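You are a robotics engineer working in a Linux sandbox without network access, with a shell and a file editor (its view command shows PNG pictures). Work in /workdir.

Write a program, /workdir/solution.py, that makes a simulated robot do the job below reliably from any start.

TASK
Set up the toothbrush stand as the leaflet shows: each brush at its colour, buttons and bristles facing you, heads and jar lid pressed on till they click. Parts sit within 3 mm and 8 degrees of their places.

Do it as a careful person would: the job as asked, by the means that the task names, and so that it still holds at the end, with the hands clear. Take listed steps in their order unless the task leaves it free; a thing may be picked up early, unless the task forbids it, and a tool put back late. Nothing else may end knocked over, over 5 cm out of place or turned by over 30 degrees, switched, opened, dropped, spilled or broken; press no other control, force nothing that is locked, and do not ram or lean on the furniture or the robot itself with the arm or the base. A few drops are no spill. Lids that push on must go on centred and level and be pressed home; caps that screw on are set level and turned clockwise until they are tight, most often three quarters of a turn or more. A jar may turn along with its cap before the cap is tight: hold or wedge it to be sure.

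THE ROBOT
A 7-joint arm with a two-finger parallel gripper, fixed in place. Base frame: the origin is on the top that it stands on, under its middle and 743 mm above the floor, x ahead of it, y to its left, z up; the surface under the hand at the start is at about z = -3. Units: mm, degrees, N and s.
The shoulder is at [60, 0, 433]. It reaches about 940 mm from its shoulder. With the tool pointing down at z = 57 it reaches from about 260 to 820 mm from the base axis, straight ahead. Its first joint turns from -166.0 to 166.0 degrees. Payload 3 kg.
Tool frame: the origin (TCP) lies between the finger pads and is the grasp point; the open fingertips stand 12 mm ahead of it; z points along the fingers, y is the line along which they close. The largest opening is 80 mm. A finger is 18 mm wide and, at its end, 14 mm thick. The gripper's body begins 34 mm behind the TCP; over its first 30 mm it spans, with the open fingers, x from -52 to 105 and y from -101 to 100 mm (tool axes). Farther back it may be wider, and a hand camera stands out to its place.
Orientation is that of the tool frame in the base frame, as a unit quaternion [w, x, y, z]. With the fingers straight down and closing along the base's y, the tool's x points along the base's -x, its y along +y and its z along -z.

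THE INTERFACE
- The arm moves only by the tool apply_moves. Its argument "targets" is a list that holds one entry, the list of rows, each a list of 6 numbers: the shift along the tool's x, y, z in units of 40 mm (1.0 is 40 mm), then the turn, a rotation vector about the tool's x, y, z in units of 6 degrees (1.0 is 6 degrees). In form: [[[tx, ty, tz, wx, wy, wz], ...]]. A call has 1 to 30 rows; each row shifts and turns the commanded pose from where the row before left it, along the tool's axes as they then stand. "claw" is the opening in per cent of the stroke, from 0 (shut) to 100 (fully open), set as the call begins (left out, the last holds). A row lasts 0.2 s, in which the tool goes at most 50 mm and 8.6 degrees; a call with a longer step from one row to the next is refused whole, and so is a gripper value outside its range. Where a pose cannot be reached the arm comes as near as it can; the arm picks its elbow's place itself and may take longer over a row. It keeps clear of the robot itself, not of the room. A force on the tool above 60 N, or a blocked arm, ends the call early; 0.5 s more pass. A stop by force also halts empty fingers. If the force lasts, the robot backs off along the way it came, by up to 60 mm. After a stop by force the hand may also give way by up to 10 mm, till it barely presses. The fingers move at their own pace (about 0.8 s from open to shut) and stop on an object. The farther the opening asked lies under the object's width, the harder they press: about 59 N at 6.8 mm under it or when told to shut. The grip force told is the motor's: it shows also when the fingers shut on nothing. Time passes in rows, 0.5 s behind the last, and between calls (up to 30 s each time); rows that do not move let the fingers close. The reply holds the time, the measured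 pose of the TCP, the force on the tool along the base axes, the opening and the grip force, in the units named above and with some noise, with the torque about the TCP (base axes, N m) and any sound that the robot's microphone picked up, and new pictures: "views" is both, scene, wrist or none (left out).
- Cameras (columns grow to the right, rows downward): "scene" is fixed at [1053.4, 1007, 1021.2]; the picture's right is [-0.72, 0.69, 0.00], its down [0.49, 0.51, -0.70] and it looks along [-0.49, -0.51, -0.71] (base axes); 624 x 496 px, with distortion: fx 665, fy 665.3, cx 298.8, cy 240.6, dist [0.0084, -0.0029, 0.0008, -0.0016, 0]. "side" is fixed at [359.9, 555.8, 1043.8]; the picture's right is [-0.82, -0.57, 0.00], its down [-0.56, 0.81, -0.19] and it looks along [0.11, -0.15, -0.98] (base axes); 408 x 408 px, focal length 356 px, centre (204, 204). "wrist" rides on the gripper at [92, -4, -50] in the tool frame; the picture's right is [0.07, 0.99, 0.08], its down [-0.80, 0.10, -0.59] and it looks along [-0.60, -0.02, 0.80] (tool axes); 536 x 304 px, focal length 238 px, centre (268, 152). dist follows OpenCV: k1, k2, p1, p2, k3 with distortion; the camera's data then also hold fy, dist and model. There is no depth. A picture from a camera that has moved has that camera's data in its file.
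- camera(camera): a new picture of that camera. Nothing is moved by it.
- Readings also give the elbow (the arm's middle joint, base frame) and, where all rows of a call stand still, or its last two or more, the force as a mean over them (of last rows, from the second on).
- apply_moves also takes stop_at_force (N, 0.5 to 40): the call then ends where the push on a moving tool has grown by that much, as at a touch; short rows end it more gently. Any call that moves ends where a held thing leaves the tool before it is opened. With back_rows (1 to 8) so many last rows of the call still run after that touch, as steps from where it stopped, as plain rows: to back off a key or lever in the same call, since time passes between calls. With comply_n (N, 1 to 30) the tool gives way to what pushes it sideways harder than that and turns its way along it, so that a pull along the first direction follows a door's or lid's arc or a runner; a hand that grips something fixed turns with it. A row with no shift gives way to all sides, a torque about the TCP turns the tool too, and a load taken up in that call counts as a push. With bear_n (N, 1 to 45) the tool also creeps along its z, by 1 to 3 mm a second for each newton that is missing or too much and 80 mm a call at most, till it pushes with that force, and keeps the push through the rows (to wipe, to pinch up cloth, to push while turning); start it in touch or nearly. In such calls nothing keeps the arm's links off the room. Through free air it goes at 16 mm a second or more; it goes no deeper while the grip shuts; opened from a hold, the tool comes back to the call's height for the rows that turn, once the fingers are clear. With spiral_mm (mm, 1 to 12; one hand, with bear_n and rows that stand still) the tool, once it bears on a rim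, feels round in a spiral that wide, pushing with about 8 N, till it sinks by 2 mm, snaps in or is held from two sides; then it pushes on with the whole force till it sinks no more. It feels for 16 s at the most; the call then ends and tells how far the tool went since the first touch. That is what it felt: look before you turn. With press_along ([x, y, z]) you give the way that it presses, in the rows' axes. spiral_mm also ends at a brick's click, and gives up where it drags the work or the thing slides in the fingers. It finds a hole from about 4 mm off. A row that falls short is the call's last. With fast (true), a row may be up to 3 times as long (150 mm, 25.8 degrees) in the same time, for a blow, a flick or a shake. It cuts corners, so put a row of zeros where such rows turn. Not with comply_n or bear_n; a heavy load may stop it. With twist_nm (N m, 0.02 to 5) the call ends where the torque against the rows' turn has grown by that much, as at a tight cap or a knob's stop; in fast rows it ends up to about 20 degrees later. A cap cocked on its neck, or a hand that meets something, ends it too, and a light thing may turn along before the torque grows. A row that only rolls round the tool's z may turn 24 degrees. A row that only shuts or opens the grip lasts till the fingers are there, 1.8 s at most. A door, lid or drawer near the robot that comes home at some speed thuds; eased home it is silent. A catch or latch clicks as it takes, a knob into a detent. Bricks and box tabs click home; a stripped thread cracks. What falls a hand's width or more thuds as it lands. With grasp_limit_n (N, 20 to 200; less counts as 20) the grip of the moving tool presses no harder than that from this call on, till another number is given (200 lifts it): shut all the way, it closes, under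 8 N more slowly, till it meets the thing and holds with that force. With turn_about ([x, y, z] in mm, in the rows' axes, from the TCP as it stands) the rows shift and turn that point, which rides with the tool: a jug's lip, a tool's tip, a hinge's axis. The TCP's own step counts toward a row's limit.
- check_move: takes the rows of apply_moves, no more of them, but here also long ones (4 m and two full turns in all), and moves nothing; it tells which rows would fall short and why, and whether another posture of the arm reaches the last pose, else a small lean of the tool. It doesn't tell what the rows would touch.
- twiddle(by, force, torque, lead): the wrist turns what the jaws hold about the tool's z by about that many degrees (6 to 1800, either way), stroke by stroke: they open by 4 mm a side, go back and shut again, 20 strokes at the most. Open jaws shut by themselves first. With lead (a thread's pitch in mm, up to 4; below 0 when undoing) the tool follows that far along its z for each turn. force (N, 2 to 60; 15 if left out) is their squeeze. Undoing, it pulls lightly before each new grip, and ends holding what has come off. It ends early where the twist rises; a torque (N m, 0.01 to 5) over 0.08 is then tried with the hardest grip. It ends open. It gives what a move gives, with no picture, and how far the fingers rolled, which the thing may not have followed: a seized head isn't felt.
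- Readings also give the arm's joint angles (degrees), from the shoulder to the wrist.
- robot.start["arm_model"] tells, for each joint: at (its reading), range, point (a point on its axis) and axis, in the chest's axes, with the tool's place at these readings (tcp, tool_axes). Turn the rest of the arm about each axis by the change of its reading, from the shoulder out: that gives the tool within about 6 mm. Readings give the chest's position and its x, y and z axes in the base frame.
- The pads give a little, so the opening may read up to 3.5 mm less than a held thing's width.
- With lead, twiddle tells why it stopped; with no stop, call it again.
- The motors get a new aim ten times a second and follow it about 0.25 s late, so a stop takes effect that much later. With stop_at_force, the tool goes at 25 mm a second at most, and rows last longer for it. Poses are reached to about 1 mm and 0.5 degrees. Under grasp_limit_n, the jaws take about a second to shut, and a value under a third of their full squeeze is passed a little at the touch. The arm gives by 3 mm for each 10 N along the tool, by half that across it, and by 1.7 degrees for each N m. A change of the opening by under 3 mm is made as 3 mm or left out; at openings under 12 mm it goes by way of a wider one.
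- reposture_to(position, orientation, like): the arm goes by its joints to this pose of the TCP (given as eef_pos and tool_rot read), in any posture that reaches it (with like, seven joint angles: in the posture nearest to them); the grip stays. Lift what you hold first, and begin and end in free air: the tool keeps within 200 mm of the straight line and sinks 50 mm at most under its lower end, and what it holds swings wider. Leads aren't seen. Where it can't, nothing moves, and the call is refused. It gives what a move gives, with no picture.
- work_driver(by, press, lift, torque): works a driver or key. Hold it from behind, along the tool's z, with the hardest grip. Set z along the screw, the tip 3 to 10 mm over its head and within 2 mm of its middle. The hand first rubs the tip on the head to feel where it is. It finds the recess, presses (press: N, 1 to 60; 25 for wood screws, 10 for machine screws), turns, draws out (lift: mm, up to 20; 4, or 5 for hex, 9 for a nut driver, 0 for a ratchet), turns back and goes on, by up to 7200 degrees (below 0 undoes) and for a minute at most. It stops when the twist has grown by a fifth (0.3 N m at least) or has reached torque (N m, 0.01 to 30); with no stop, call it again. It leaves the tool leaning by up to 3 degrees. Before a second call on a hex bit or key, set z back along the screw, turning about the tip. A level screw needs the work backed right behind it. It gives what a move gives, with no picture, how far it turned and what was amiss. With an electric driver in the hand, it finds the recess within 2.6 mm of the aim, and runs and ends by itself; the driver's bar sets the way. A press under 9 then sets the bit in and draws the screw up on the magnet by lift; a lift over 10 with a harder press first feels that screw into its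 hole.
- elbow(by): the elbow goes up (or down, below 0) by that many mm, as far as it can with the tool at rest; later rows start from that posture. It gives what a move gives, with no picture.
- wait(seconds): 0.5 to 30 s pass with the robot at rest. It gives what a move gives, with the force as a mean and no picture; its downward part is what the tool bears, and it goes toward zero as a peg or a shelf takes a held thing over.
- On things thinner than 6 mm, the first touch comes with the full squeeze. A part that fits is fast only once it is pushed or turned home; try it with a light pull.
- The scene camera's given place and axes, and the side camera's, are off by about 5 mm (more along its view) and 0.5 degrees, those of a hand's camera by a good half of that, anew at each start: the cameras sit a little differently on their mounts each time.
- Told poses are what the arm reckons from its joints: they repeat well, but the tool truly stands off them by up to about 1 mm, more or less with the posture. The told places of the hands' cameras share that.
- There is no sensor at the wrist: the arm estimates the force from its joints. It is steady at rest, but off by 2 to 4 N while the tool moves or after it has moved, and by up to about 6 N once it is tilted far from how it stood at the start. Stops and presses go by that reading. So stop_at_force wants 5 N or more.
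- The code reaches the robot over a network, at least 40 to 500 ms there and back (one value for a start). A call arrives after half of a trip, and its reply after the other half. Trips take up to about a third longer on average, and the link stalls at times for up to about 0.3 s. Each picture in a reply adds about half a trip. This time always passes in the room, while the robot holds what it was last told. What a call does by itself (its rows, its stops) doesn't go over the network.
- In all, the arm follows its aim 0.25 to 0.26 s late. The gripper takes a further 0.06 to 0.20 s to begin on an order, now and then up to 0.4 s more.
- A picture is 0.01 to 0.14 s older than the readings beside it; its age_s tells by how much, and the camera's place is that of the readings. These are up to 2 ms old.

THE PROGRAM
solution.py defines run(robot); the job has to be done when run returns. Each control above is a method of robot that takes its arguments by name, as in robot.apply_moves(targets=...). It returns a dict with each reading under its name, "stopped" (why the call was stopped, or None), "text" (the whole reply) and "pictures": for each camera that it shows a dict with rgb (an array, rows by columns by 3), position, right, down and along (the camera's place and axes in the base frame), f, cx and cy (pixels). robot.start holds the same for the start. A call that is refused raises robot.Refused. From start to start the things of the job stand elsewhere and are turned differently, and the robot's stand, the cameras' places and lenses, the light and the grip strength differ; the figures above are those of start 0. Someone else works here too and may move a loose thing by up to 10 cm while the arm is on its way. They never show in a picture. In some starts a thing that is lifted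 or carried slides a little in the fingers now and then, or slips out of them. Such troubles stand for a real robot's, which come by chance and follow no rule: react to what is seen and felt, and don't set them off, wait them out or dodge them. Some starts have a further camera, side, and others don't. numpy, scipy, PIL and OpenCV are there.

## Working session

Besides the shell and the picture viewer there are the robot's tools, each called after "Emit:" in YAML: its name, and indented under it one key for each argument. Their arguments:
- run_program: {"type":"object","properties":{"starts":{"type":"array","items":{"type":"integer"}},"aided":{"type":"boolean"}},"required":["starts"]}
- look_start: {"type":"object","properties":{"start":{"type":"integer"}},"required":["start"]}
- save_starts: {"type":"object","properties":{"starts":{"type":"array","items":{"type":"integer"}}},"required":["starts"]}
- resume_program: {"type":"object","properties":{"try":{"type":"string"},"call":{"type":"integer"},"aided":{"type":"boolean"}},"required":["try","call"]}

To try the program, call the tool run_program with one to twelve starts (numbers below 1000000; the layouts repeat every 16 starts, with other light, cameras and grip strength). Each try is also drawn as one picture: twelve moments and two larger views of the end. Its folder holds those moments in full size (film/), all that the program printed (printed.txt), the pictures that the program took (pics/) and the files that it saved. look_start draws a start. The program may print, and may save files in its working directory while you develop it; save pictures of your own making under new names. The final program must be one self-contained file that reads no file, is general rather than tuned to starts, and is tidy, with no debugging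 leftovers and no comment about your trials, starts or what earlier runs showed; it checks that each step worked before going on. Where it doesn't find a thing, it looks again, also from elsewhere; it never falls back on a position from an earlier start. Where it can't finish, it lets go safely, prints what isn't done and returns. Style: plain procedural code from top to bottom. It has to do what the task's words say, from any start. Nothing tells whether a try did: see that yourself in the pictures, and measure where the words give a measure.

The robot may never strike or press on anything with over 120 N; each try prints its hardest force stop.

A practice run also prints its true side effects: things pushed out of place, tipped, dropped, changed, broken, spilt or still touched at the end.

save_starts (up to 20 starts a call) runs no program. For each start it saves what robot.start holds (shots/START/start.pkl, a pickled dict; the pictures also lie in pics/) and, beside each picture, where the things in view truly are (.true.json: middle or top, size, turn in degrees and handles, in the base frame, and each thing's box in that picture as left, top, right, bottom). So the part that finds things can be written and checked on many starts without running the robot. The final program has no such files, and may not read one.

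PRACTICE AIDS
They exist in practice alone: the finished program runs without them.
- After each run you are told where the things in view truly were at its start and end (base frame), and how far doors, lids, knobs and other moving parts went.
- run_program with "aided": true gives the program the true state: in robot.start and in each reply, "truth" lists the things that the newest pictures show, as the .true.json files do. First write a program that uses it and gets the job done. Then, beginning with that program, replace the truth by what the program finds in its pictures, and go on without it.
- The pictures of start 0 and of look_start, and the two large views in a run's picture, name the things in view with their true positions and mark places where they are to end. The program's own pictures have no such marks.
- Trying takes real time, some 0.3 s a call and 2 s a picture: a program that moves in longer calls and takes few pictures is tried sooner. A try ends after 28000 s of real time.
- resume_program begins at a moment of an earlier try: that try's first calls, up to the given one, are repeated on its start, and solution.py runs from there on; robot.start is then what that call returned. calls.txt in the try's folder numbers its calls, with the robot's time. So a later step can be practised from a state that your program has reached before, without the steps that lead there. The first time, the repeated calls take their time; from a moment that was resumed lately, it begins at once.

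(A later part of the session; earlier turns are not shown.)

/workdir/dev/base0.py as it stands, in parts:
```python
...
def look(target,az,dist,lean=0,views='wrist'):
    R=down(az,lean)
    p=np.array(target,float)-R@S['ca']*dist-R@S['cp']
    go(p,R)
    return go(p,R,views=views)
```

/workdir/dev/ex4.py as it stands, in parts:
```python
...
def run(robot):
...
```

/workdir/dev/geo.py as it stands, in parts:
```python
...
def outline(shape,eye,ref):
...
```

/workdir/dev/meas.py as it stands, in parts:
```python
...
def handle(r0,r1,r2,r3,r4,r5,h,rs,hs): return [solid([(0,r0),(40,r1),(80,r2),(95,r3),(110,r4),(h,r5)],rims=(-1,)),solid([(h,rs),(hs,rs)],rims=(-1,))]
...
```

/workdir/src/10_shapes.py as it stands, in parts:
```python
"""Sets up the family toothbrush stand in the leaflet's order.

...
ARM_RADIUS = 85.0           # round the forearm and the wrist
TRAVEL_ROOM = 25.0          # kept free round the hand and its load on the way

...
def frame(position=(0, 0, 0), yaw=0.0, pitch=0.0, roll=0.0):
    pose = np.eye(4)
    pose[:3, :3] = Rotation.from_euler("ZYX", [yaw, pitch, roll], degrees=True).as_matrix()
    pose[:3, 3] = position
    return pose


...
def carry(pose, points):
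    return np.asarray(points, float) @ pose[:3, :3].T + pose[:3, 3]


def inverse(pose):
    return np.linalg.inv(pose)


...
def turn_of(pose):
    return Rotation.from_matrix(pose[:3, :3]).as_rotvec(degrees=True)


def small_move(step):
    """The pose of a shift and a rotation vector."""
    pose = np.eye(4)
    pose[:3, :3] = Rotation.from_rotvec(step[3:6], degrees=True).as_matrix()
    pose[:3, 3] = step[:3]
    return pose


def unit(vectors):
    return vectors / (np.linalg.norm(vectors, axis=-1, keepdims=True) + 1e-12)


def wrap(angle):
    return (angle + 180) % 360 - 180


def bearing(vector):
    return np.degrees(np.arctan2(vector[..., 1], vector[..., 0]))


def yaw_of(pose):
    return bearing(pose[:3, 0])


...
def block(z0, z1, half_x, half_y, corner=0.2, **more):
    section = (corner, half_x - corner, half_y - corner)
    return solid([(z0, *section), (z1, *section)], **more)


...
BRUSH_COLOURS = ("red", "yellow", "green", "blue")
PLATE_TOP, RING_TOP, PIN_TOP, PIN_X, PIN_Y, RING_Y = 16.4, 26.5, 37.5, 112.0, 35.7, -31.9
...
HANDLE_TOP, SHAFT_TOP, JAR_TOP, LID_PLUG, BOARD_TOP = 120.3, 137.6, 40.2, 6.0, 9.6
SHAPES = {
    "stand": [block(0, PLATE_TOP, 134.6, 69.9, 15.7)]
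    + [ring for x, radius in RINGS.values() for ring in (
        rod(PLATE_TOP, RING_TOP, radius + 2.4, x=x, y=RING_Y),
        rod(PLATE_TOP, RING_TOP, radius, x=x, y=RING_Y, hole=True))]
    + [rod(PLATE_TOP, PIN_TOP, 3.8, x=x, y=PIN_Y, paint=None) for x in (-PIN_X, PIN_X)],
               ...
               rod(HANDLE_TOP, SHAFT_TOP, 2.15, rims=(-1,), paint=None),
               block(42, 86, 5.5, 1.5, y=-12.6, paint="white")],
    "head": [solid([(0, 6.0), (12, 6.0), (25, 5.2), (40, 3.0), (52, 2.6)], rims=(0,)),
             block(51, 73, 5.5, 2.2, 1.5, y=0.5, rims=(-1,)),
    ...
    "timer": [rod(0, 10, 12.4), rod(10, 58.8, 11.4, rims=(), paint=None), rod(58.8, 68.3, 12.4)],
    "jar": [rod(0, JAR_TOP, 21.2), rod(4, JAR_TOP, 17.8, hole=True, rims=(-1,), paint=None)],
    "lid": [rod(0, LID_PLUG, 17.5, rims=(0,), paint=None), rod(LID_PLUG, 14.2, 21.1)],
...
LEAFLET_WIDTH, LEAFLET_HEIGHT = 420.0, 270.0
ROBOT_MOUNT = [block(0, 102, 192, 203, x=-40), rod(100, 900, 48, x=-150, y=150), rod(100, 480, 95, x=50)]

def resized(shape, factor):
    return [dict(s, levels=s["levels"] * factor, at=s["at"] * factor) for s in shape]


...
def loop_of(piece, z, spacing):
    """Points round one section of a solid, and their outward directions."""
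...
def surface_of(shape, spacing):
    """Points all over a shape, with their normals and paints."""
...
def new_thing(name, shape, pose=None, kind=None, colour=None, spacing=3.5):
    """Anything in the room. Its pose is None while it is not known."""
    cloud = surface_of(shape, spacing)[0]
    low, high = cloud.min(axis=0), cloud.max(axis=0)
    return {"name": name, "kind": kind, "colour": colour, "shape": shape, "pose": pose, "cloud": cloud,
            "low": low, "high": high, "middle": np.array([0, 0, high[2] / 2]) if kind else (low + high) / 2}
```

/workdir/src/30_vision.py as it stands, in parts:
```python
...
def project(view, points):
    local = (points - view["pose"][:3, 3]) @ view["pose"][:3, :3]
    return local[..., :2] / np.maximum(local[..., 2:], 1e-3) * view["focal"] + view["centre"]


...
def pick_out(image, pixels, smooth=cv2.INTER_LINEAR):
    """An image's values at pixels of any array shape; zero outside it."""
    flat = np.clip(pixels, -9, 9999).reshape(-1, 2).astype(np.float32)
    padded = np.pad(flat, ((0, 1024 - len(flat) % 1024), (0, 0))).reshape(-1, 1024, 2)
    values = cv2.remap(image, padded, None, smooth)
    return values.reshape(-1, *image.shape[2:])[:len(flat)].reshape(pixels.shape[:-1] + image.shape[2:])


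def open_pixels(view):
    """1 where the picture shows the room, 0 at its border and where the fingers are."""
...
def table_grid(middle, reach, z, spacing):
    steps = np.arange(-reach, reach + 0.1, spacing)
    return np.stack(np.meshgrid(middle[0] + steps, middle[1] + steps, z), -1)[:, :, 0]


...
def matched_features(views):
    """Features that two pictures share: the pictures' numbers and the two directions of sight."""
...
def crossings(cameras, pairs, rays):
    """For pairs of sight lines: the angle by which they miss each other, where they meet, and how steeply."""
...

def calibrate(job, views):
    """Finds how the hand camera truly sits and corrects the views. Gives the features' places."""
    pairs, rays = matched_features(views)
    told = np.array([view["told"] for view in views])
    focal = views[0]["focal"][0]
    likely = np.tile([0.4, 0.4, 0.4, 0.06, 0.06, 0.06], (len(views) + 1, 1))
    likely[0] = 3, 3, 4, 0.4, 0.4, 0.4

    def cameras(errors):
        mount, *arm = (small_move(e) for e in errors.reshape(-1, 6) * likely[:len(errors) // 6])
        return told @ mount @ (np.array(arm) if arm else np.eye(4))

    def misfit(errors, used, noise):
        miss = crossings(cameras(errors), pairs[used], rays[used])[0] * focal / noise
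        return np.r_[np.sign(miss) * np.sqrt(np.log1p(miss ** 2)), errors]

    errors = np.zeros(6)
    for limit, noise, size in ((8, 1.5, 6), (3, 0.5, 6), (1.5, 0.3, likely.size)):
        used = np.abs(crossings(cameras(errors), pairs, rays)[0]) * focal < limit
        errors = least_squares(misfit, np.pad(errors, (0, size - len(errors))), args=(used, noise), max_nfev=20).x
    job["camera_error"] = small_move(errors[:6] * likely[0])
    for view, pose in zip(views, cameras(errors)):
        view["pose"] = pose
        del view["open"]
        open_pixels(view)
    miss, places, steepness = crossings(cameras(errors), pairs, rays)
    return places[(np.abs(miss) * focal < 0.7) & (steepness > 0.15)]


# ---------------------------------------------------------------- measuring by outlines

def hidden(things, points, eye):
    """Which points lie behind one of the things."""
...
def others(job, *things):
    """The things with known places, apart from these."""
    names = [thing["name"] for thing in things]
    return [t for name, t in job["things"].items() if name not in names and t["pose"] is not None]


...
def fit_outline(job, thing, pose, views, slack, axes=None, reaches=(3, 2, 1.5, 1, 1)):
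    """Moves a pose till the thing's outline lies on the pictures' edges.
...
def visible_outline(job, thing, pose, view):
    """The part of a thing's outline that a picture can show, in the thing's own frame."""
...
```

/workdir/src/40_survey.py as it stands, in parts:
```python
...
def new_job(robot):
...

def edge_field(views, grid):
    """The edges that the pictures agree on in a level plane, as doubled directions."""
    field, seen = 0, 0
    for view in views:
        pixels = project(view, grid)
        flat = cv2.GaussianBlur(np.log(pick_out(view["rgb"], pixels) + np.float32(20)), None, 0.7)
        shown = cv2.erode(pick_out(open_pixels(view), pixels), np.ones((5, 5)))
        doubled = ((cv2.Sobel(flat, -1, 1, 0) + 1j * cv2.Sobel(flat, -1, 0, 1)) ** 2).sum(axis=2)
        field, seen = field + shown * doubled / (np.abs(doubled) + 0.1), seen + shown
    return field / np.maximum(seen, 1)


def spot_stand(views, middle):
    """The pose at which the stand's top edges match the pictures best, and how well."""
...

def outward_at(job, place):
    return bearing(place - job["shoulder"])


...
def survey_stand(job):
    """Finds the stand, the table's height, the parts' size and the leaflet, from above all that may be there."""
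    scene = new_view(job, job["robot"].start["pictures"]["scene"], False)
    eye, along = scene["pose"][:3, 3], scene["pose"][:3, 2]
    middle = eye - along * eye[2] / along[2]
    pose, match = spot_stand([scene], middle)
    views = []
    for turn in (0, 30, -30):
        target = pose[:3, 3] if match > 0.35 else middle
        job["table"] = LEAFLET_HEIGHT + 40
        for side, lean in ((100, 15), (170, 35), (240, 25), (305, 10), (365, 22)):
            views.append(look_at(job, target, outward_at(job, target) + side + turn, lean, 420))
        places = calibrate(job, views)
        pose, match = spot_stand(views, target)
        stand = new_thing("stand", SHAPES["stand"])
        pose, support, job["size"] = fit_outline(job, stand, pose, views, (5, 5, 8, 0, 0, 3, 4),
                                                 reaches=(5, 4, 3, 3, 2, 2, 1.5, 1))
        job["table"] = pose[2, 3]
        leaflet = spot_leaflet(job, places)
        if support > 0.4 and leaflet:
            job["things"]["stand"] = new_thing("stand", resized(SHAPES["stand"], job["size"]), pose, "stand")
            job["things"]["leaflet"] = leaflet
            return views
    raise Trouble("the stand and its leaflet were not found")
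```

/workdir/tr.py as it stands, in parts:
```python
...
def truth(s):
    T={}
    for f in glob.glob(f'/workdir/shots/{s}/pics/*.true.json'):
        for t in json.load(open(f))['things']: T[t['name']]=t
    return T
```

```bash
cd /workdir
cat > dev/common.py <<'E'
import sys,pickle,glob,time,types,os
os.environ.setdefault('OMP_NUM_THREADS','1'); os.environ.setdefault('OPENBLAS_NUM_THREADS','1')
for f in sorted(glob.glob('/workdir/src/[1-9]*.py')): exec(compile(open(f).read(),f,'exec'))
np.set_printoptions(precision=2,suppress=True,linewidth=190)
TN={'rail':'white brush rail','cup':'teal rinsing cup','tube':'pink toothpaste tube','timer':'orange sand timer','jar':'white floss pick jar','lid':'bamboo jar lid','stand':'toothbrush stand'}
for c in BRUSH_COLOURS:
    for k in ('handle','head'): TN[f'{c} {k}']=f'{c} toothbrush {k}'
def tpose(T,n):
    t=T[TN[n]]; return frame((*t['centre'][:2],t['foot_top_z'][0]),t['yaw'])
def load(f):
    d=pickle.load(open(f,'rb')); job=new_job(types.SimpleNamespace(start=d['start']))
    return d,job
SURV=sorted(glob.glob('/workdir/runs/00[56]_*/survey.pkl'))
E
cat > dev/t_col.py <<'E'
exec(open('/workdir/dev/common.py').read())
R={}
for f in SURV:
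    d,job=load(f); V=d['views']
    st=new_thing('stand',SHAPES['stand'])
    pose,sup,size=fit_outline(job,st,d['stand'],V,(5,5,8,0,0,3,4),reaches=(3,2,2,1.5,1,1,1))
    t=d['truth']['toothbrush stand']; print(f[-20:-11],pose[:3,3]-tpose(d['truth'],'stand')[:3,3],round(sup,2),round(size*269.2,1),t['size'][0])
    for n in TN: job['things'][n]=new_thing(n,resized(SHAPES[n.split()[-1]],size),tpose(d['truth'],n),n.split()[-1])
    job['things']['stand']['pose']=pose
    for cam,VV in (('w',V),('s',d['scenes'])):
      C={}
      for n in TN:
        th=job['things'][n]; P,N,pa=surface_of(th['shape'],3); k=pa=='own'; P=carry(th['pose'],P[k]); N=N[k]@th['pose'][:3,:3].T; c=[]
        for v in VV:
            e=v['pose'][:3,3]; k=((unit(e-P)*N).sum(1)>0.45)&(pick_out(open_pixels(v),project(v,P))>.99); Q=P[k]; Q=Q[~hidden(others(job),Q,e)]
            c.append(pick_out(v['rgb'],project(v,Q)))
        C[n]=np.vstack(c).astype(np.float32)
      C['table']=np.vstack([pick_out(v['rgb'],project(v,carry(pose,[[x,-100,0] for x in range(-60,60,5)]))) for v in VV[:5]]).astype(np.float32)
      g=np.median(C['stand'],0); R.setdefault((cam,'grey'),[]).append(g[None].repeat(3,0).T)
      for n,c in C.items():
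        h=cv2.cvtColor((c/g)[None],cv2.COLOR_RGB2HSV)[0]; h[:,0]=np.where(h[:,0]>290,h[:,0]-360,h[:,0]); h[:,1:]*=100
        R.setdefault((cam,n),[]).append(np.percentile(h,(15,50,85),axis=0).T)
for k,r in R.items():
    if k[0]=='s' and ('head' in k[1] or 'timer' in k[1]): continue
    r=np.array(r); print(k,' | '.join(f'{np.median(r[:,c,0]):.0f} [{r[:,c,1].min():.0f} {np.median(r[:,c,1]):.0f} {r[:,c,1].max():.0f}] {np.median(r[:,c,2]):.0f}' for c in range(3)))
E
python3 dev/t_col.py
```

```text
05_start2 [0.3  0.57 1.63] 0.74 274.4 275.0
05_start8 [ 0.68  0.05 -1.44] 0.91 268.5 270.0
6_start17 [-0.76 -0.16  0.25] 0.88 267.1 269.0
6_start19 [-0.21  0.45  0.08] 0.85 264.2 266.0
6_start20 [-0.76  0.7  -1.29] 0.9 261.9 264.0
6_start21 [-1.21  0.59  0.17] 0.81 268.5 270.0
6_start22 [ 1.08 -0.22 -0.16] 0.84 274.7 276.0
6_start23 [-0.14 -0.49  0.35] 0.83 257.9 260.0
6_start28 [-0.62 -0.28 -0.58] 0.82 260.9 263.0
6_start29 [-0.15  1.38 -0.7 ] 0.84 268.5 270.0
('w', 'grey') 148 [131 148 171] 148 | 131 [116 131 152] 131 | 112 [95 112 131] 112
('w', 'rail') 45 [100 218 236] 247 | 3 [2 5 7] 12 | 81 [122 140 159] 154
('w', 'cup') 171 [169 178 189] 183 | 48 [62 69 73] 92 | 21 [28 37 45] 72
('w', 'tube') -22 [-24 -18 -6] -14 | 38 [39 42 46] 43 | 70 [67 87 99] 103
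('w', 'timer') 21 [21 24 27] 27 | 53 [59 71 76] 83 | 56 [95 123 143] 141
('w', 'jar') 35 [68 171 229] 222 | 2 [3 5 6] 9 | 49 [56 72 95] 138
('w', 'lid') 33 [30 34 39] 35 | 37 [37 41 46] 46 | 89 [99 108 132] 117
('w', 'stand') 25 [70 96 204] 217 | 1 [2 2 3] 5 | 81 [101 101 102] 114
('w', 'red handle') 4 [2 8 13] 17 | 55 [67 78 90] 82 | 57 [54 77 106] 103
('w', 'red head') -0 [-1 6 24] 11 | 22 [50 60 89] 81 | 43 [53 61 87] 104
('w', 'yellow handle') 43 [40 46 48] 48 | 64 [73 85 99] 91 | 66 [73 92 119] 132
('w', 'yellow head') 43 [42 45 48] 47 | 32 [58 70 93] 86 | 57 [72 77 99] 116
('w', 'green handle') 85 [102 110 118] 121 | 44 [46 54 65] 58 | 46 [44 59 77] 89
('w', 'green head') 111 [95 116 122] 139 | 18 [33 41 51] 54 | 40 [47 53 63] 93
('w', 'blue handle') 219 [218 221 223] 224 | 44 [57 64 69] 69 | 49 [40 67 90] 115
('w', 'blue head') 218 [218 221 223] 224 | 32 [24 56 67] 73 | 51 [60 67 82] 111
('w', 'table') 32 [11 33 53] 34 | 38 [25 40 61] 42 | 105 [91 111 140] 119
('s', 'grey') 148 [123 148 190] 148 | 127 [110 127 160] 127 | 108 [87 108 140] 108
('s', 'rail') 32 [39 200 221] 214 | 6 [3 10 20] 23 | 67 [85 129 198] 167
('s', 'cup') 153 [173 176 187] 180 | 33 [35 65 74] 88 | 29 [34 46 58] 72
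('s', 'tube') -24 [-25 -18 -7] 4 | 14 [33 38 46] 43 | 66 [68 89 110] 103
('s', 'jar') 42 [5 94 215] 209 | 3 [5 7 11] 12 | 48 [54 66 84] 87
('s', 'lid') 35 [28 36 49] 139 | 12 [12 38 51] 46 | 52 [66 109 144] 120
('s', 'stand') 33 [42 189 209] 214 | 2 [2 5 7] 11 | 70 [101 102 104] 125
('s', 'red handle') 9 [-2 13 35] 27 | 35 [28 66 87] 84 | 63 [64 83 103] 105
('s', 'yellow handle') 41 [41 47 200] 57 | 31 [19 73 91] 88 | 58 [64 80 110] 103
('s', 'green handle') 52 [20 101 122] 119 | 30 [25 49 60] 55 | 46 [46 64 79] 95
('s', 'blue handle') 38 [206 217 223] 223 | 15 [17 49 65] 67 | 50 [43 68 93] 92
('s', 'table') 29 [11 31 53] 32 | 33 [22 34 63] 38 | 101 [100 112 133] 120
```

```bash
cd /workdir && cat > dev/t_fing.py <<'E'
exec(open('/workdir/dev/common.py').read())
O=[]
for f in SURV:
    d,job=load(f); V=d['views']
    if len(sys.argv)>1: calibrate(job,V)
    M=[inverse(v['tool'])@v['pose'] for v in V]; m=M[0]@small_move(np.mean([np.r_[(inverse(M[0])@x)[:3,3],turn_of(inverse(M[0])@x)] for x in M],0))
    img=np.mean([v['rgb'] for v in V],0).astype(np.float32); v=dict(V[0],pose=m)
    row=[]
    for y0 in (-66,34):
        y,z=np.meshgrid(y0+np.arange(0,32,1/5),20-np.arange(0,44,1/5))
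        g=np.stack([9+0*y,y,z],-1); im=(255*(pick_out(img,project(v,g),cv2.INTER_CUBIC).clip(0,255)/255)**.6).astype(np.uint8)[...,::-1].copy()
        for yy in (-54,-40,40,54): im[::3,np.abs(y[0]-yy)<.1]=(0,255,0)
        for zz in (12,-8): im[np.abs(z[:,0]-zz)<.1,::3]=(0,255,0)
        row.append(im)
    O.append(np.hstack(row))
cv2.imwrite('v/a.png',np.vstack([np.hstack(O[:5]),np.hstack(O[5:10])]))
E
python3 dev/t_fing.py
```

```text
(no output)
```

View /workdir/v/a.png

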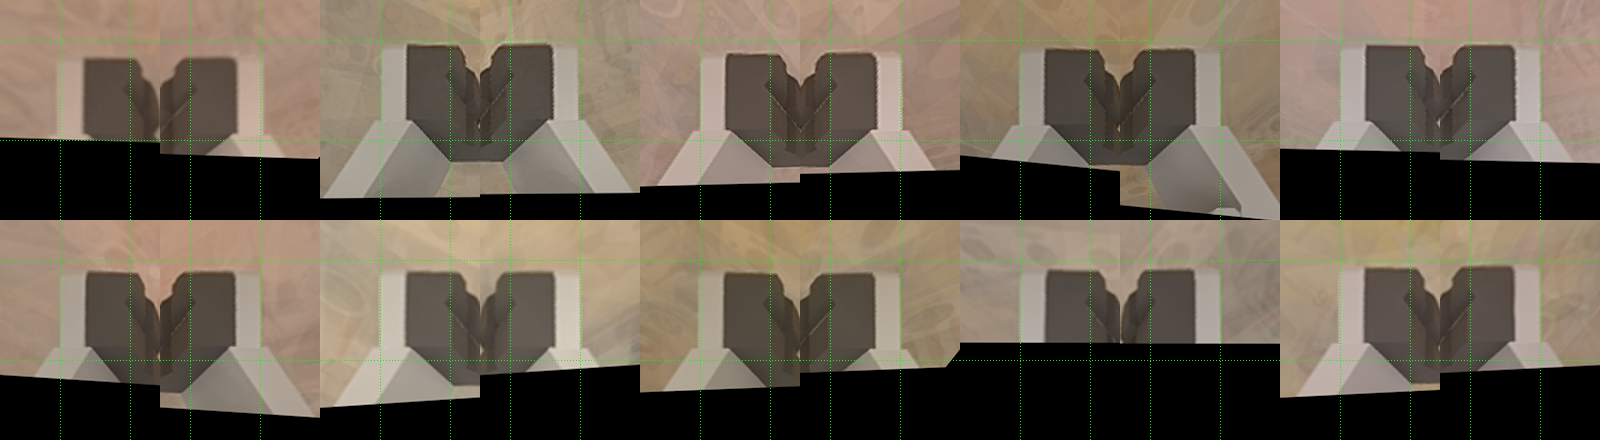

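```bash
cd /workdir/src && python3 - <<'E'
s=open('30_vision.py').read()
a=s.index('def calibrate(job'); b=s.index('# ---------------------------------------------------------------- measuring by outlines')
s=s[:a]+'''def fingertip_edges(views, mount):
    """Where the edges of the open fingers' black tips are in the pictures: points, pixels and normals."""
    grey = np.log(np.mean([view["rgb"] for view in views], axis=(0, 3), dtype=np.float32) + 5)
    camera = dict(views[0], pose=mount)
    steps, found = np.arange(-9, 9.01, 0.1), []
    for side, (point, outward) in product((-1, 1), FINGERTIP_EDGES):
        point, outward = np.multiply(point, (1, side, 1)), np.multiply(outward, (1, side, 1))
        edge = project(camera, point + np.outer(np.linspace(-3, 3, 9), np.cross(outward, (1, 0, 0))))
        normal = unit(edge[-1] - edge[0])[::-1] * (1, -1)
        normal *= np.sign(normal @ (project(camera, point + outward) - edge[4]))
        profile = pick_out(grey, edge[:, None] + np.outer(steps, normal), cv2.INTER_CUBIC).mean(axis=0)
        rise = profile[10:] - profile[:-10]
        if rise.max() > 0.12:
            found.append((point, edge[4] + steps[5 + rise.argmax()] * normal, normal))
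    return found


def calibrate(job, views):
    """Finds how the hand camera truly sits and corrects the views. Gives the features' places."""
    pairs, rays = matched_features(views)
    told = np.array([view["told"] for view in views])
    focal = views[0]["focal"][0]
    likely = np.tile([0.4, 0.4, 0.4, 0.06, 0.06, 0.06], (len(views) + 1, 1))
    likely[0] = 3, 3, 4, 0.4, 0.4, 0.4

    def cameras(errors):
        mount, *arm = (small_move(e) for e in errors.reshape(-1, 6) * likely[:len(errors) // 6])
        return told @ mount @ (np.array(arm) if arm else np.eye(4))

    def mount(errors):
        return job["mount"] @ small_move(errors[:6] * likely[0])

    def misfit(errors, used, noise, tips):
        miss = crossings(cameras(errors), pairs[used], rays[used])[0] * focal / noise
        camera = dict(views[0], pose=mount(errors))
        beside = [(project(camera, point) - pixel) @ normal for point, pixel, normal in tips]
        return np.r_[np.sign(miss) * np.sqrt(np.log1p(miss ** 2)), 6 * np.arcsinh(beside), errors]

    errors, tips = np.zeros(6), []
    for limit, noise, size in ((8, 1.5, 6), (3, 0.5, 6), (1.5, 0.3, likely.size)):
        used = np.abs(crossings(cameras(errors), pairs, rays)[0]) * focal < limit
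        errors = np.pad(errors, (0, size - len(errors)))
        errors = least_squares(misfit, errors, args=(used, noise, tips), max_nfev=20).x
        tips = fingertip_edges(views, mount(errors))
    job["camera_error"] = small_move(errors[:6] * likely[0])
    for view, pose in zip(views, cameras(errors)):
        view["pose"] = pose
        view.pop("open", None)
    miss, places, steepness = crossings(cameras(errors), pairs, rays)
    return places[(np.abs(miss) * focal < 0.7) & (steepness > 0.15)]


'''+s[b:]
open('30_vision.py','w').write(s)
s=open('10_shapes.py').read()
s=s.replace('''ROBOT_MOUNT =''','''FINGERTIP_EDGES = (((9, 44.3, 9.9), (0, 0, 1)), ((9, 48.9, 4.5), (0, 1, 0)))    # tool frame: point, outward
ROBOT_MOUNT =''')
open('10_shapes.py','w').write(s)
E
cat > ../dev/t_cal.py <<'E'
exec(open('/workdir/dev/common.py').read())
for f in SURV:
    d,job=load(f); V=d['views']
    calibrate(job,V); m=job['mount']@job['camera_error']
    e=[(project(dict(V[0],pose=m),p)-px)@n for p,px,n in fingertip_edges(V,m)]
    st=new_thing('stand',SHAPES['stand'])
    pose,sup,size=fit_outline(job,st,d['stand'],V,(5,5,8,0,0,3,4),reaches=(3,2,2,1.5,1,1,1))
    t=d['truth']['toothbrush stand']; print(f[-20:-11],pose[:3,3]-tpose(d['truth'],'stand')[:3,3],round(sup,2),round(t['size'][0]/size,1),np.array(e))
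    d.update(stand=pose,size=size,views=[{k:v[k] for k in ('rgb','told','on_hand','pose','tool','gap','focal','centre')} for v in V]); pickle.dump(d,open('/workdir/dev/surv_%s.pkl'%f.split('start')[1].split('/')[0],'wb'))
E
python3 ../dev/t_cal.py
```

```text
05_start2 [ 0.26  0.53 -0.22] 0.73 269.9 [ 0.1  0.  -0.1  0. ]
05_start8 [0.72 0.07 0.16] 0.9 270.7 [0. 0. 0. 0.]
6_start17 [-0.76 -0.   -0.08] 0.84 271.6 [ 0.1  0.  -0.1  0. ]
6_start19 [-0.14  0.5   0.69] 0.84 271.5 [ 0.   0.   0.  -0.1]
6_start20 [-0.59  0.75 -0.15] 0.9 271.5 [ 0.  -0.1 -0.1 -0.1]
6_start21 [-1.24  0.53 -0.22] 0.84 270.6 [0.1 0.  0.  0. ]
6_start22 [ 1.08 -0.13 -0.17] 0.83 270.6 [0.1 0.  0.  0.1]
6_start23 [-0.13 -0.43  0.01] 0.82 271.6 [ 0.1  0.  -0.1 -0.1]
6_start28 [-0.62 -0.29 -0.34] 0.83 271.3 [ 0.1  0.  -0.1  0. ]
6_start29 [-0.19  1.45 -0.2 ] 0.85 270.7 [ 0.2  0.  -0.2  0. ]
```

```bash
cd /workdir/src && cat > 35_find.py <<'E'


# ---------------------------------------------------------------- finding by colour and shape

# Each paint's hue, saturation and brightness against the stand's grey, as (none, full, full, none).
PAINTS = {
    "red": ((-22, -12, 17, 25), (0.42, 0.58, 1, 2), (0.08, 0.2, 9, 10)),
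    "yellow": ((30, 38, 58, 68), (0.52, 0.74, 1, 2), (0.1, 0.25, 9, 10)),
    "green": ((68, 85, 145, 160), (0.2, 0.36, 1, 2), (0.08, 0.2, 9, 10)),
    "blue": ((200, 210, 240, 255), (0.26, 0.42, 1, 2), (0.08, 0.2, 9, 10)),
    "teal": ((145, 160, 195, 205), (0.3, 0.48, 1, 2), (0.04, 0.1, 9, 10)),
    "pink": ((-52, -38, -4, 5), (0.2, 0.3, 0.56, 0.68), (0.15, 0.3, 9, 10)),
    "orange": ((8, 15, 31, 38), (0.46, 0.62, 1, 2), (0.25, 0.55, 9, 10)),
    "bamboo": ((14, 24, 46, 56), (0.18, 0.3, 0.58, 0.7), (0.35, 0.65, 9, 10)),
    "white": ((-99, -98, 398, 399), (-2, -1, 0.15, 0.28), (0.4, 0.85, 9, 10)),
}
# For each kind: the height and radius of its clearest patch of colour, and the turn after which it looks the same.
LOOKS = {"rail": (15, 20, 360), "handle": (95, 11, 0), "head": (14, 5, 360), "cup": (50, 24, 0),
         "tube": (55, 12, 180), "timer": (65, 11, 0), "jar": (32, 20, 0), "lid": (13, 19, 0)}


def paint_map(job, view, paint):
    """How well each pixel matches a paint, from 0 to 1."""
    if paint not in view:
        grey = job["grey"]["wrist" if view["on_hand"] else "scene"]
        hue, saturation, brightness = cv2.split(cv2.cvtColor(np.float32(view["rgb"] / grey), cv2.COLOR_RGB2HSV))
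        values = (hue + 70) % 360 - 70, saturation, brightness
        view[paint] = np.float32(np.prod([np.interp(v, limits, (0, 1, 1, 0))
                                          for v, limits in zip(values, PAINTS[paint])], axis=0))
    return view[paint]


def stand_grey(job, views):
    """The colour of the stand's plate, which shows a camera's colour cast."""
    points = np.array([(x, y, PLATE_TOP) for x in range(-90, 91, 6) for y in range(10, 61, 10)]) * job["size"]
    points = carry(job["things"]["stand"]["pose"], points)
    colours = np.vstack([pick_out(view["rgb"], project(view, points)) for view in views])
    return np.median(colours[colours.min(axis=1) > 0], axis=0)


def free_pixels(view, things):
    """The open pixels of a picture, less those that these things cover."""
    free = open_pixels(view).copy()
    for thing in things:
        points = carry(thing["pose"], thing["cloud"])
        points = points[(points - view["pose"][:3, 3]) @ view["pose"][:3, 2] > 20]
        if len(points) and thing["name"] != "robot":
            hull = cv2.convexHull(project(view, points).round().astype(np.int32))
            cv2.fillConvexPoly(free, hull, 0)
            cv2.polylines(free, [hull], True, 0, 3)
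    return free


def paint_judge(job, part, views, near):
    """A function that rates poses near a place: the part's colours must fill its outline and end there."""
    layers = []
    for view in views:
        eye = view["pose"][:3, 3]
        ball = near + np.array(list(product((-12, 12), (-12, 12), (-part["middle"][2] / 2, 0, part["middle"][2]))))
        if pick_out(open_pixels(view), project(view, ball)).any():
            masked = [t for t in others(job, part) if hidden([t], ball, eye).mean() > (0.4 if t["low"][0] < -99 else 0)
                      or (t["colour"] == part["colour"] and t["name"] != part.get("base"))]
            free = free_pixels(view, masked)
            layers.append((view, np.dstack([free * paint_map(job, view, paint) for paint in (part["colour"], "white")] + [free])))
    points, normals, paints = part["samples"]
    own = paints == "own"

    def rate(poses):
        poses = np.array(poses)
        placed = points @ poses[:, :3, :3].transpose(0, 2, 1) + poses[:, None, :3, 3]
        turned = normals @ poses[:, :3, :3].transpose(0, 2, 1)
        sums = np.zeros((4, len(poses)))
        for view, layer in layers:
            to_eye = view["pose"][:3, 3] - placed
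            pixel = np.linalg.norm(view["pose"][:3, 3] - near) / view["focal"][0]
            facing = (unit(to_eye) * turned).sum(axis=2)
            inner = pick_out(layer, project(view, placed)) * np.maximum(facing, 0)[..., None]
            outer = pick_out(layer, project(view, placed + (2 + 1.5 * pixel) * turned)[:, own])
            outer *= np.maximum(0.35 - np.abs(facing[:, own]), 0)[..., None]
            sums += np.array([np.where(own, inner[..., 0], inner[..., 1]).sum(1), inner[..., 2].sum(1),
                              outer[..., 0].sum(1), outer[..., 2].sum(1)]) / max(pixel, 1)
        return sums[0] / (sums[1] + 0.02 * len(points)) - 0.6 * sums[2] / (sums[3] + 0.1)

    return rate


def climb(rate, pose, spread, axes):
    """The best-rated pose near this one, by a shrinking random search along and about `axes`."""
    dice, best = np.random.default_rng(0), np.zeros(6)
    for shrink in (1, 0.6, 0.35, 0.2):
        steps = np.vstack([best, best + shrink * dice.normal(size=(70, 6)) * spread])
        poses = [axes @ small_move(step) @ inverse(axes) @ pose for step in steps]
        rates = rate(poses)
        best = steps[rates.argmax()]
    return poses[rates.argmax()]


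def edge_field(views, grid, known=()):
    """The edges that the pictures agree on in a level plane, as doubled directions."""
    field, seen = 0, 0
    for view in views:
        pixels = project(view, grid)
        flat = cv2.GaussianBlur(np.log(pick_out(view["rgb"], pixels) + np.float32(20)), None, 0.7)
        shown = cv2.erode(pick_out(free_pixels(view, known), pixels), np.ones((5, 5)))
        doubled = ((cv2.Sobel(flat, -1, 1, 0) + 1j * cv2.Sobel(flat, -1, 0, 1)) ** 2).sum(axis=2)
        field, seen = field + shown * doubled / (np.abs(doubled) + 0.1), seen + shown
    field /= seen + 0.15 * len(views)
    return cv2.GaussianBlur(np.dstack([field.real, field.imag]).astype(np.float32), None, 1.0)


def match_from_above(views, shape, middle, reach, floor, known=()):
    """The upright pose at which a flat shape's top edges match the pictures best, and how well."""
    spacing, top = 2.5, shape[0]["levels"][-1, 0]
    grid = table_grid(middle, reach + 165, floor + top, spacing)
    field = edge_field(views, grid, known)
    points, outward = (np.vstack(column) for column in zip(*(loop_of(piece, top, spacing) for piece in shape)))
    half = int(np.linalg.norm(points[:, :2], axis=1).max() / spacing) + 2
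    best = (-1.0, None)
    for yaw in range(0, 360, 3) if shape[0]["levels"][0, 2] else (0,):
        pattern = np.zeros((2 * half + 1, 2 * half + 1, 2), np.float32)
        column, row = (carry(frame(yaw=yaw), points)[:, :2] / spacing + half).round().astype(int).T
        doubled = 2 * np.radians(bearing(outward) + yaw)
        np.add.at(pattern, (row, column), np.column_stack([np.cos(doubled), np.sin(doubled)]) / len(points))
        _, match, _, (column, row) = cv2.minMaxLoc(cv2.matchTemplate(field, pattern, cv2.TM_CCORR))
        if match > best[0]:
            best = match, frame((*grid[row + half, column + half, :2], floor), yaw)
    return best[1], best[0]


def colour_patches(job, part, views, middle, reach, z):
    """Places at one height where the pictures agree on a patch of the part's colour."""
    spacing = 3.0
    grid = table_grid(middle, reach, z, spacing)
    total = 0
    for view in views:
        free = free_pixels(view, others(job, part))
        total = total + pick_out(np.dstack([free * paint_map(job, view, part["colour"]), free]), project(view, grid))
    share = total[..., 0] / (total[..., 1] + 0.1 * len(views))
    blur = 0.6 * LOOKS[part["kind"]][1] / spacing
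    standing_out = cv2.GaussianBlur(share, None, blur) - 0.8 * cv2.GaussianBlur(share, None, 3 * blur)
    peaks = (standing_out == maximum_filter(standing_out, 7)) & (standing_out > 0.04)
    return grid[peaks][np.argsort(-standing_out[peaks])[:5]]


def guesses(job, part, views, middle, reach, lying):
    """Groups of likely poses of a part that stands or lies on a board or on the table."""
    height, _, period = LOOKS[part["kind"]]
    height *= job["size"]
    for floor in (job["table"] + BOARD_TOP * job["size"], job["table"]):
        if part["kind"] in ("rail", "lid") or (part["kind"] == "jar" and not lying):
            shape = [piece for piece in part["shape"] if piece["levels"][-1, 0] > part["high"][2] - 1]
            pose = match_from_above(views, shape, middle, reach, floor, others(job, part))[0]
            flip = frame((0, 0, part["high"][2]), roll=180) if lying else np.eye(4)
            yield [pose @ frame(yaw=yaw) @ flip for yaw in (0, 180)]
        if part["kind"] != "rail" and not lying:
            for patch in colour_patches(job, part, views, middle, reach, floor + height):
                yield [frame(patch - (0, 0, height), yaw) for yaw in range(0, period or 1, 15)]
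        elif part["kind"] != "rail":
            radius = max(piece["levels"][0, 1] for piece in part["shape"])
            for patch in colour_patches(job, part, views, middle, reach, floor + radius):
                yield [frame(patch, heading, 90) @ frame((0, 0, -height), yaw)
                       for heading in range(0, 360, 10) for yaw in range(0, period or 1, 90)]


def measure(job, part, views, poses, spread, slack):
    """Refines the best of some poses by colour, then by outline. Gives its trust (0 to 1) and the pose."""
    rate = paint_judge(job, part, views, np.mean([carry(pose, part["middle"]) for pose in poses], axis=0))
    rates = rate(poses)
    pose = poses[rates.argmax()]
    if rates.max() < 0.08:
        return 0.0, pose
    if any(spread):
        pose = climb(rate, pose, spread, frame(carry(pose, part["middle"])))
    pose, support, _ = fit_outline(job, part, pose, views, slack, frame(carry(pose, part["middle"])))
    return support * np.clip(rate([pose])[0] / 0.5, 0, 1), pose


def search(job, part, views, middle, reach, lying=False):
    """The most trusted pose of a part within `reach` of a place: its trust and the pose."""
    turns = lying or LOOKS[part["kind"]][2] > 0
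    spread = (0,) if part["kind"] in ("rail", "lid") else (3 + 6 * lying, 3 + 6 * lying, 0, 0, 0, 8 * turns)
    slack = (3, 3, 1, 3 * lying, 3 * lying, 6 * turns)
    best = (0.0, None)
    for poses in guesses(job, part, views, middle, reach, lying):
        best = max(best, measure(job, part, views, poses, spread, slack), key=lambda found: found[0])
        if best[0] > SURE:
            break
    return best


def button_side(job, handle, views):
    """Turns a handle's pose so that its button is where the pictures show it, else where they could not look."""
    angles = np.arange(0, 360, 2)
    outward = np.column_stack([np.sin(np.radians(angles)), -np.cos(np.radians(angles)), 0 * angles])
    local = (13.6 * outward + np.outer(np.arange(48, 82, 4), (0, 0, 1))[:, None]) * job["size"]
    points, outward = carry(handle["pose"], local), outward @ handle["pose"][:3, :3].T
    votes, weights = 0, 0
    for view in views:
        eye, pixels = view["pose"][:3, 3], project(view, points)
        to_eye = eye - points
        across = to_eye - (to_eye @ handle["pose"][:3, 2])[..., None] * handle["pose"][:3, 2]
        weight = np.maximum((unit(across) * outward).sum(axis=2) - 0.5, 0) * pick_out(open_pixels(view), pixels)
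        weight *= ~hidden(others(job, handle), points.reshape(-1, 3), eye).reshape(weight.shape)
        weight *= view["focal"][0] * np.linalg.norm(across, axis=2) / (to_eye ** 2).sum(axis=2)
        coloured = pick_out(paint_map(job, view, handle["colour"]), pixels)
        votes, weights = votes + (weight * (1 - 2 * coloured)).mean(axis=0), weights + weight.mean(axis=0)
    evidence = votes / (weights + 0.01)
    apart = np.abs(wrap(angles[:, None] - angles))
    on_button = (apart <= 22) @ evidence / 23
    best = (on_button + 0.002 * np.maximum(1 - apart / 120, 0) @ evidence).argmax()
    handle["pose"] = handle["pose"] @ frame(yaw=angles[best])
    handle["button_seen"] = on_button[best] > 0.45
E
python3 - <<'E'
s=open('40_survey.py').read()
a=s.index('def edge_field'); b=s.index('def outward_at')
s=s[:a]+'''def new_parts(job):
    """The loose parts in the leaflet's order, each with the name of what it goes on."""
    listed = [("rail", "white", "stand")] + [("handle", colour, "rail") for colour in BRUSH_COLOURS]
    listed += [("head", colour, colour + " handle") for colour in BRUSH_COLOURS]
    listed += [("cup", "teal", "stand"), ("tube", "pink", "stand"), ("timer", "orange", "stand"),
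               ("jar", "white", "stand"), ("lid", "bamboo", "jar")]
    parts = []
    for kind, colour, base in listed:
        name = f"{colour} {kind}" if colour in BRUSH_COLOURS else kind
        part = new_thing(name, resized(SHAPES[kind], job["size"]), None, kind, colour)
        points, normals, paints = surface_of(part["shape"], 2.0)
        chosen = np.random.default_rng(0).permutation(np.flatnonzero((paints == "own") | (paints == "white")))[:260]
        part.update(base=base, samples=(points[chosen], normals[chosen], paints[chosen]), button_seen=False)
        job["things"][name] = part
        parts.append(part)
    return parts


'''+s[b:]
s=s.replace('spot_stand([scene], middle)','match_from_above([scene], SHAPES["stand"], middle, 350, 0)').replace('spot_stand(views, target)','match_from_above(views, SHAPES["stand"], target, 350, 0)')
open('40_survey.py','w').write(s)
s=open('10_shapes.py').read()
s=s.replace('''TRAVEL_ROOM = 25.0 ''','''FOUND, SURE = 0.45, 0.68     # the trust from which a part counts as found, and from which the search ends
TRAVEL_ROOM = 25.0 ''').replace('''
               block(42, 86, 5.5, 1.5, y=-12.6, paint="white")],''','],').replace('paint=None),],','paint=None)],')
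open('10_shapes.py','w').write(s)
E
cat >> ../dev/common.py <<'E'
def load2(f):
    d,job=load(f); job['size']=d['size']; job['table']=d['stand'][2,3]
    job['things']['stand']=new_thing('stand',resized(SHAPES['stand'],d['size']),d['stand'],'stand')
    if 'leaflet' in d: job['things']['leaflet']=d['leaflet']
    job['grey']={'wrist':stand_grey(job,d['views']),'scene':stand_grey(job,d['scenes'])}
    return d,job,new_parts(job)
def overlay(job,th,pose,v,size=300):
    P,_=visible_outline(job,th,pose,v); allp=project(v,carry(pose,th['cloud'])); allp=np.clip(allp,0,v['rgb'].shape[1::-1])
    lo,hi=allp.min(0),allp.max(0); c=(lo+hi)/2; k=size/((hi-lo).max()+16); sg=-1 if v['on_hand'] else 1
    M=np.array([[sg*k,0,size/2-sg*k*c[0]],[0,sg*k,size/2-sg*k*c[1]]])
    m=cv2.warpAffine(np.ascontiguousarray(v['rgb'][...,::-1]),M,(size,size),flags=cv2.INTER_CUBIC); m=(255*(m/255.)**.75).astype(np.uint8)
    for p in project(v,carry(pose,P))@M[:,:2].T+M[:,2]: cv2.circle(m,tuple(np.round(p*8).astype(int)),5,(255,255,0),-1,cv2.LINE_AA,3)
    return m
def sheet(O,n,f='/workdir/v/a.png'):
    O=list(O)+[0*O[0]]*(-len(O)%n); cv2.imwrite(f,np.vstack([np.hstack(O[i:i+n]) for i in range(0,len(O),n)]))
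E
cat > ../dev/t_find.py <<'E'
exec(open('/workdir/dev/common.py').read())
for f in sorted(glob.glob('/workdir/dev/surv_*.pkl'))[int(sys.argv[1])::2]:
    d,job,parts=load2(f); V=d['views'] if len(sys.argv)<3 else d['views'][:5]+d['scenes'][:1]
    out=[]; t=time.time()
    for p in sorted(parts,key=lambda p:-np.prod(p['high']-p['low'])):
        tr,pose=search(job,p,V,d['stand'][:3,3],560); T=tpose(d['truth'],p['name'])
        if pose is None: out.append(f"{p['name']}:NONE"); continue
        p['pose']=pose
        if p['kind']=='handle': button_side(job,p,V); pose=p['pose']
        e=np.linalg.norm(pose[:3,3]-T[:3,3]); y=wrap(yaw_of(pose)-yaw_of(T))
        if p['kind']=='tube': y=wrap(2*y)/2
        out.append(f"{p['name'][0]+p['kind'][:4] if ' ' in p['name'] else p['name']}:{tr:.2f},{e:.1f}"+(f",{y:.0f}" if p['kind'] in('handle','head','tube','rail') else '')+('?' if p['kind']=='handle' and not p['button_seen'] else ''))
    print(f[-7:-4],round(time.time()-t),' '.join(out),flush=True)
E
python3 ../dev/t_find.py 0 & python3 ../dev/t_find.py 1; wait
```

```text
_17 8 cup:0.74,0.6 rail:0.94,1.3,-1 tube:0.91,1.3,0 rhand:0.83,1.0,-17? yhand:0.89,0.6,-1 ghand:0.87,0.8,3? bhand:0.90,0.4,-5 jar:0.94,1.0 timer:0.87,0.4 lid:0.83,0.7 rhead:0.87,2.3,-1 yhead:0.84,2.5,-3 ghead:0.83,2.0,-2 bhead:0.92,2.1,-1
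_19 8 cup:0.23,9.1 rail:0.95,0.9,0 tube:0.88,0.6,0 rhand:0.82,0.9,-1 yhand:0.78,0.9,2 ghand:0.88,1.3,1 bhand:0.92,0.8,-117 jar:0.92,0.7 timer:0.89,0.7 lid:0.77,0.7 rhead:0.86,2.5,1 yhead:0.84,1.3,1 ghead:0.85,2.1,-3 bhead:0.88,2.4,-2
_20 9 cup:0.84,0.5 rail:0.94,0.6,-0 tube:0.92,0.6,-0 rhand:0.55,1.1,104 yhand:0.54,1.1,1 ghand:0.90,1.5,67 bhand:0.83,0.8,-1 jar:0.96,0.4 timer:0.90,0.8 lid:0.78,0.4 rhead:0.89,2.3,-4 yhead:0.90,2.5,-1 ghead:0.84,1.6,1 bhead:0.90,1.6,2
v_2 10 cup:0.06,24.1 rail:0.82,1.2,-0 tube:0.67,1.6,-1 rhand:0.52,1.5,-18 yhand:0.56,1.8,93? ghand:0.44,4.9,17 bhand:0.76,1.4,141? jar:0.90,0.5 timer:0.78,0.8 lid:0.81,1.7 rhead:0.85,1.5,-0 yhead:0.80,0.8,-1 ghead:0.85,1.8,2 bhead:0.85,0.9,1
_22 9 cup:0.66,1.2 rail:0.93,1.2,0 tube:0.86,1.0,0 rhand:0.81,0.8,1 yhand:0.48,1.2,-74 ghand:0.84,0.8,-0 bhand:0.82,0.4,-0 jar:0.96,0.6 timer:0.84,0.9 lid:0.77,1.3 rhead:0.83,2.3,2 yhead:0.85,2.1,-6 ghead:0.85,2.7,1 bhead:0.86,2.2,-5
_21 8 cup:0.88,0.6 rail:0.95,0.7,0 tube:0.85,0.8,0 rhand:0.72,1.0,-2 yhand:0.79,0.7,1 ghand:0.67,0.7,2 bhand:0.86,1.0,2 jar:0.92,0.8 timer:0.82,0.7 lid:0.76,1.3 rhead:0.85,2.2,1 yhead:0.83,2.0,-2 ghead:0.83,2.3,3 bhead:0.86,2.3,3
_28 7 cup:0.90,1.0 rail:0.94,0.9,0 tube:0.82,0.6,-1 rhand:0.80,0.7,-1 yhand:0.76,0.6,-7 ghand:0.75,0.4,1 bhand:0.77,0.6,2 jar:0.96,1.0 timer:0.83,0.9 lid:0.76,1.2 rhead:0.86,2.8,-2 yhead:0.79,2.1,2 ghead:0.84,2.1,1 bhead:0.88,2.0,-3
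_23 7 cup:0.81,0.4 rail:0.94,1.1,0 tube:0.87,0.7,-0 rhand:0.82,0.7,1? yhand:0.84,0.8,3? ghand:0.80,0.8,6? bhand:0.83,1.1,-1 jar:0.96,1.2 timer:0.84,0.7 lid:0.77,1.6 rhead:0.84,2.0,-2 yhead:0.84,2.6,1 ghead:0.90,1.9,0 bhead:0.85,2.5,-1
v_8 8 cup:0.85,1.6 rail:0.95,1.5,-1 tube:0.89,1.0,0 rhand:0.82,0.9,2 yhand:0.59,0.6,74 ghand:0.67,1.0,-2 bhand:0.88,0.8,-0 jar:0.96,1.1 timer:0.88,1.3 lid:0.85,1.6 rhead:0.89,2.1,-2 yhead:0.86,2.4,-2 ghead:0.88,3.0,3 bhead:0.93,0.9,2
_29 9 cup:0.87,1.4 rail:0.94,1.1,0 tube:0.78,1.2,-0 rhand:0.51,0.8,-2 yhand:0.66,0.7,1 ghand:0.78,0.9,-0? bhand:0.78,1.1,-178 jar:0.79,1.2 timer:0.79,1.8 lid:0.69,1.2 rhead:0.87,1.3,0 yhead:0.86,1.8,-0 ghead:0.82,1.5,0 bhead:0.84,2.0,-1
```

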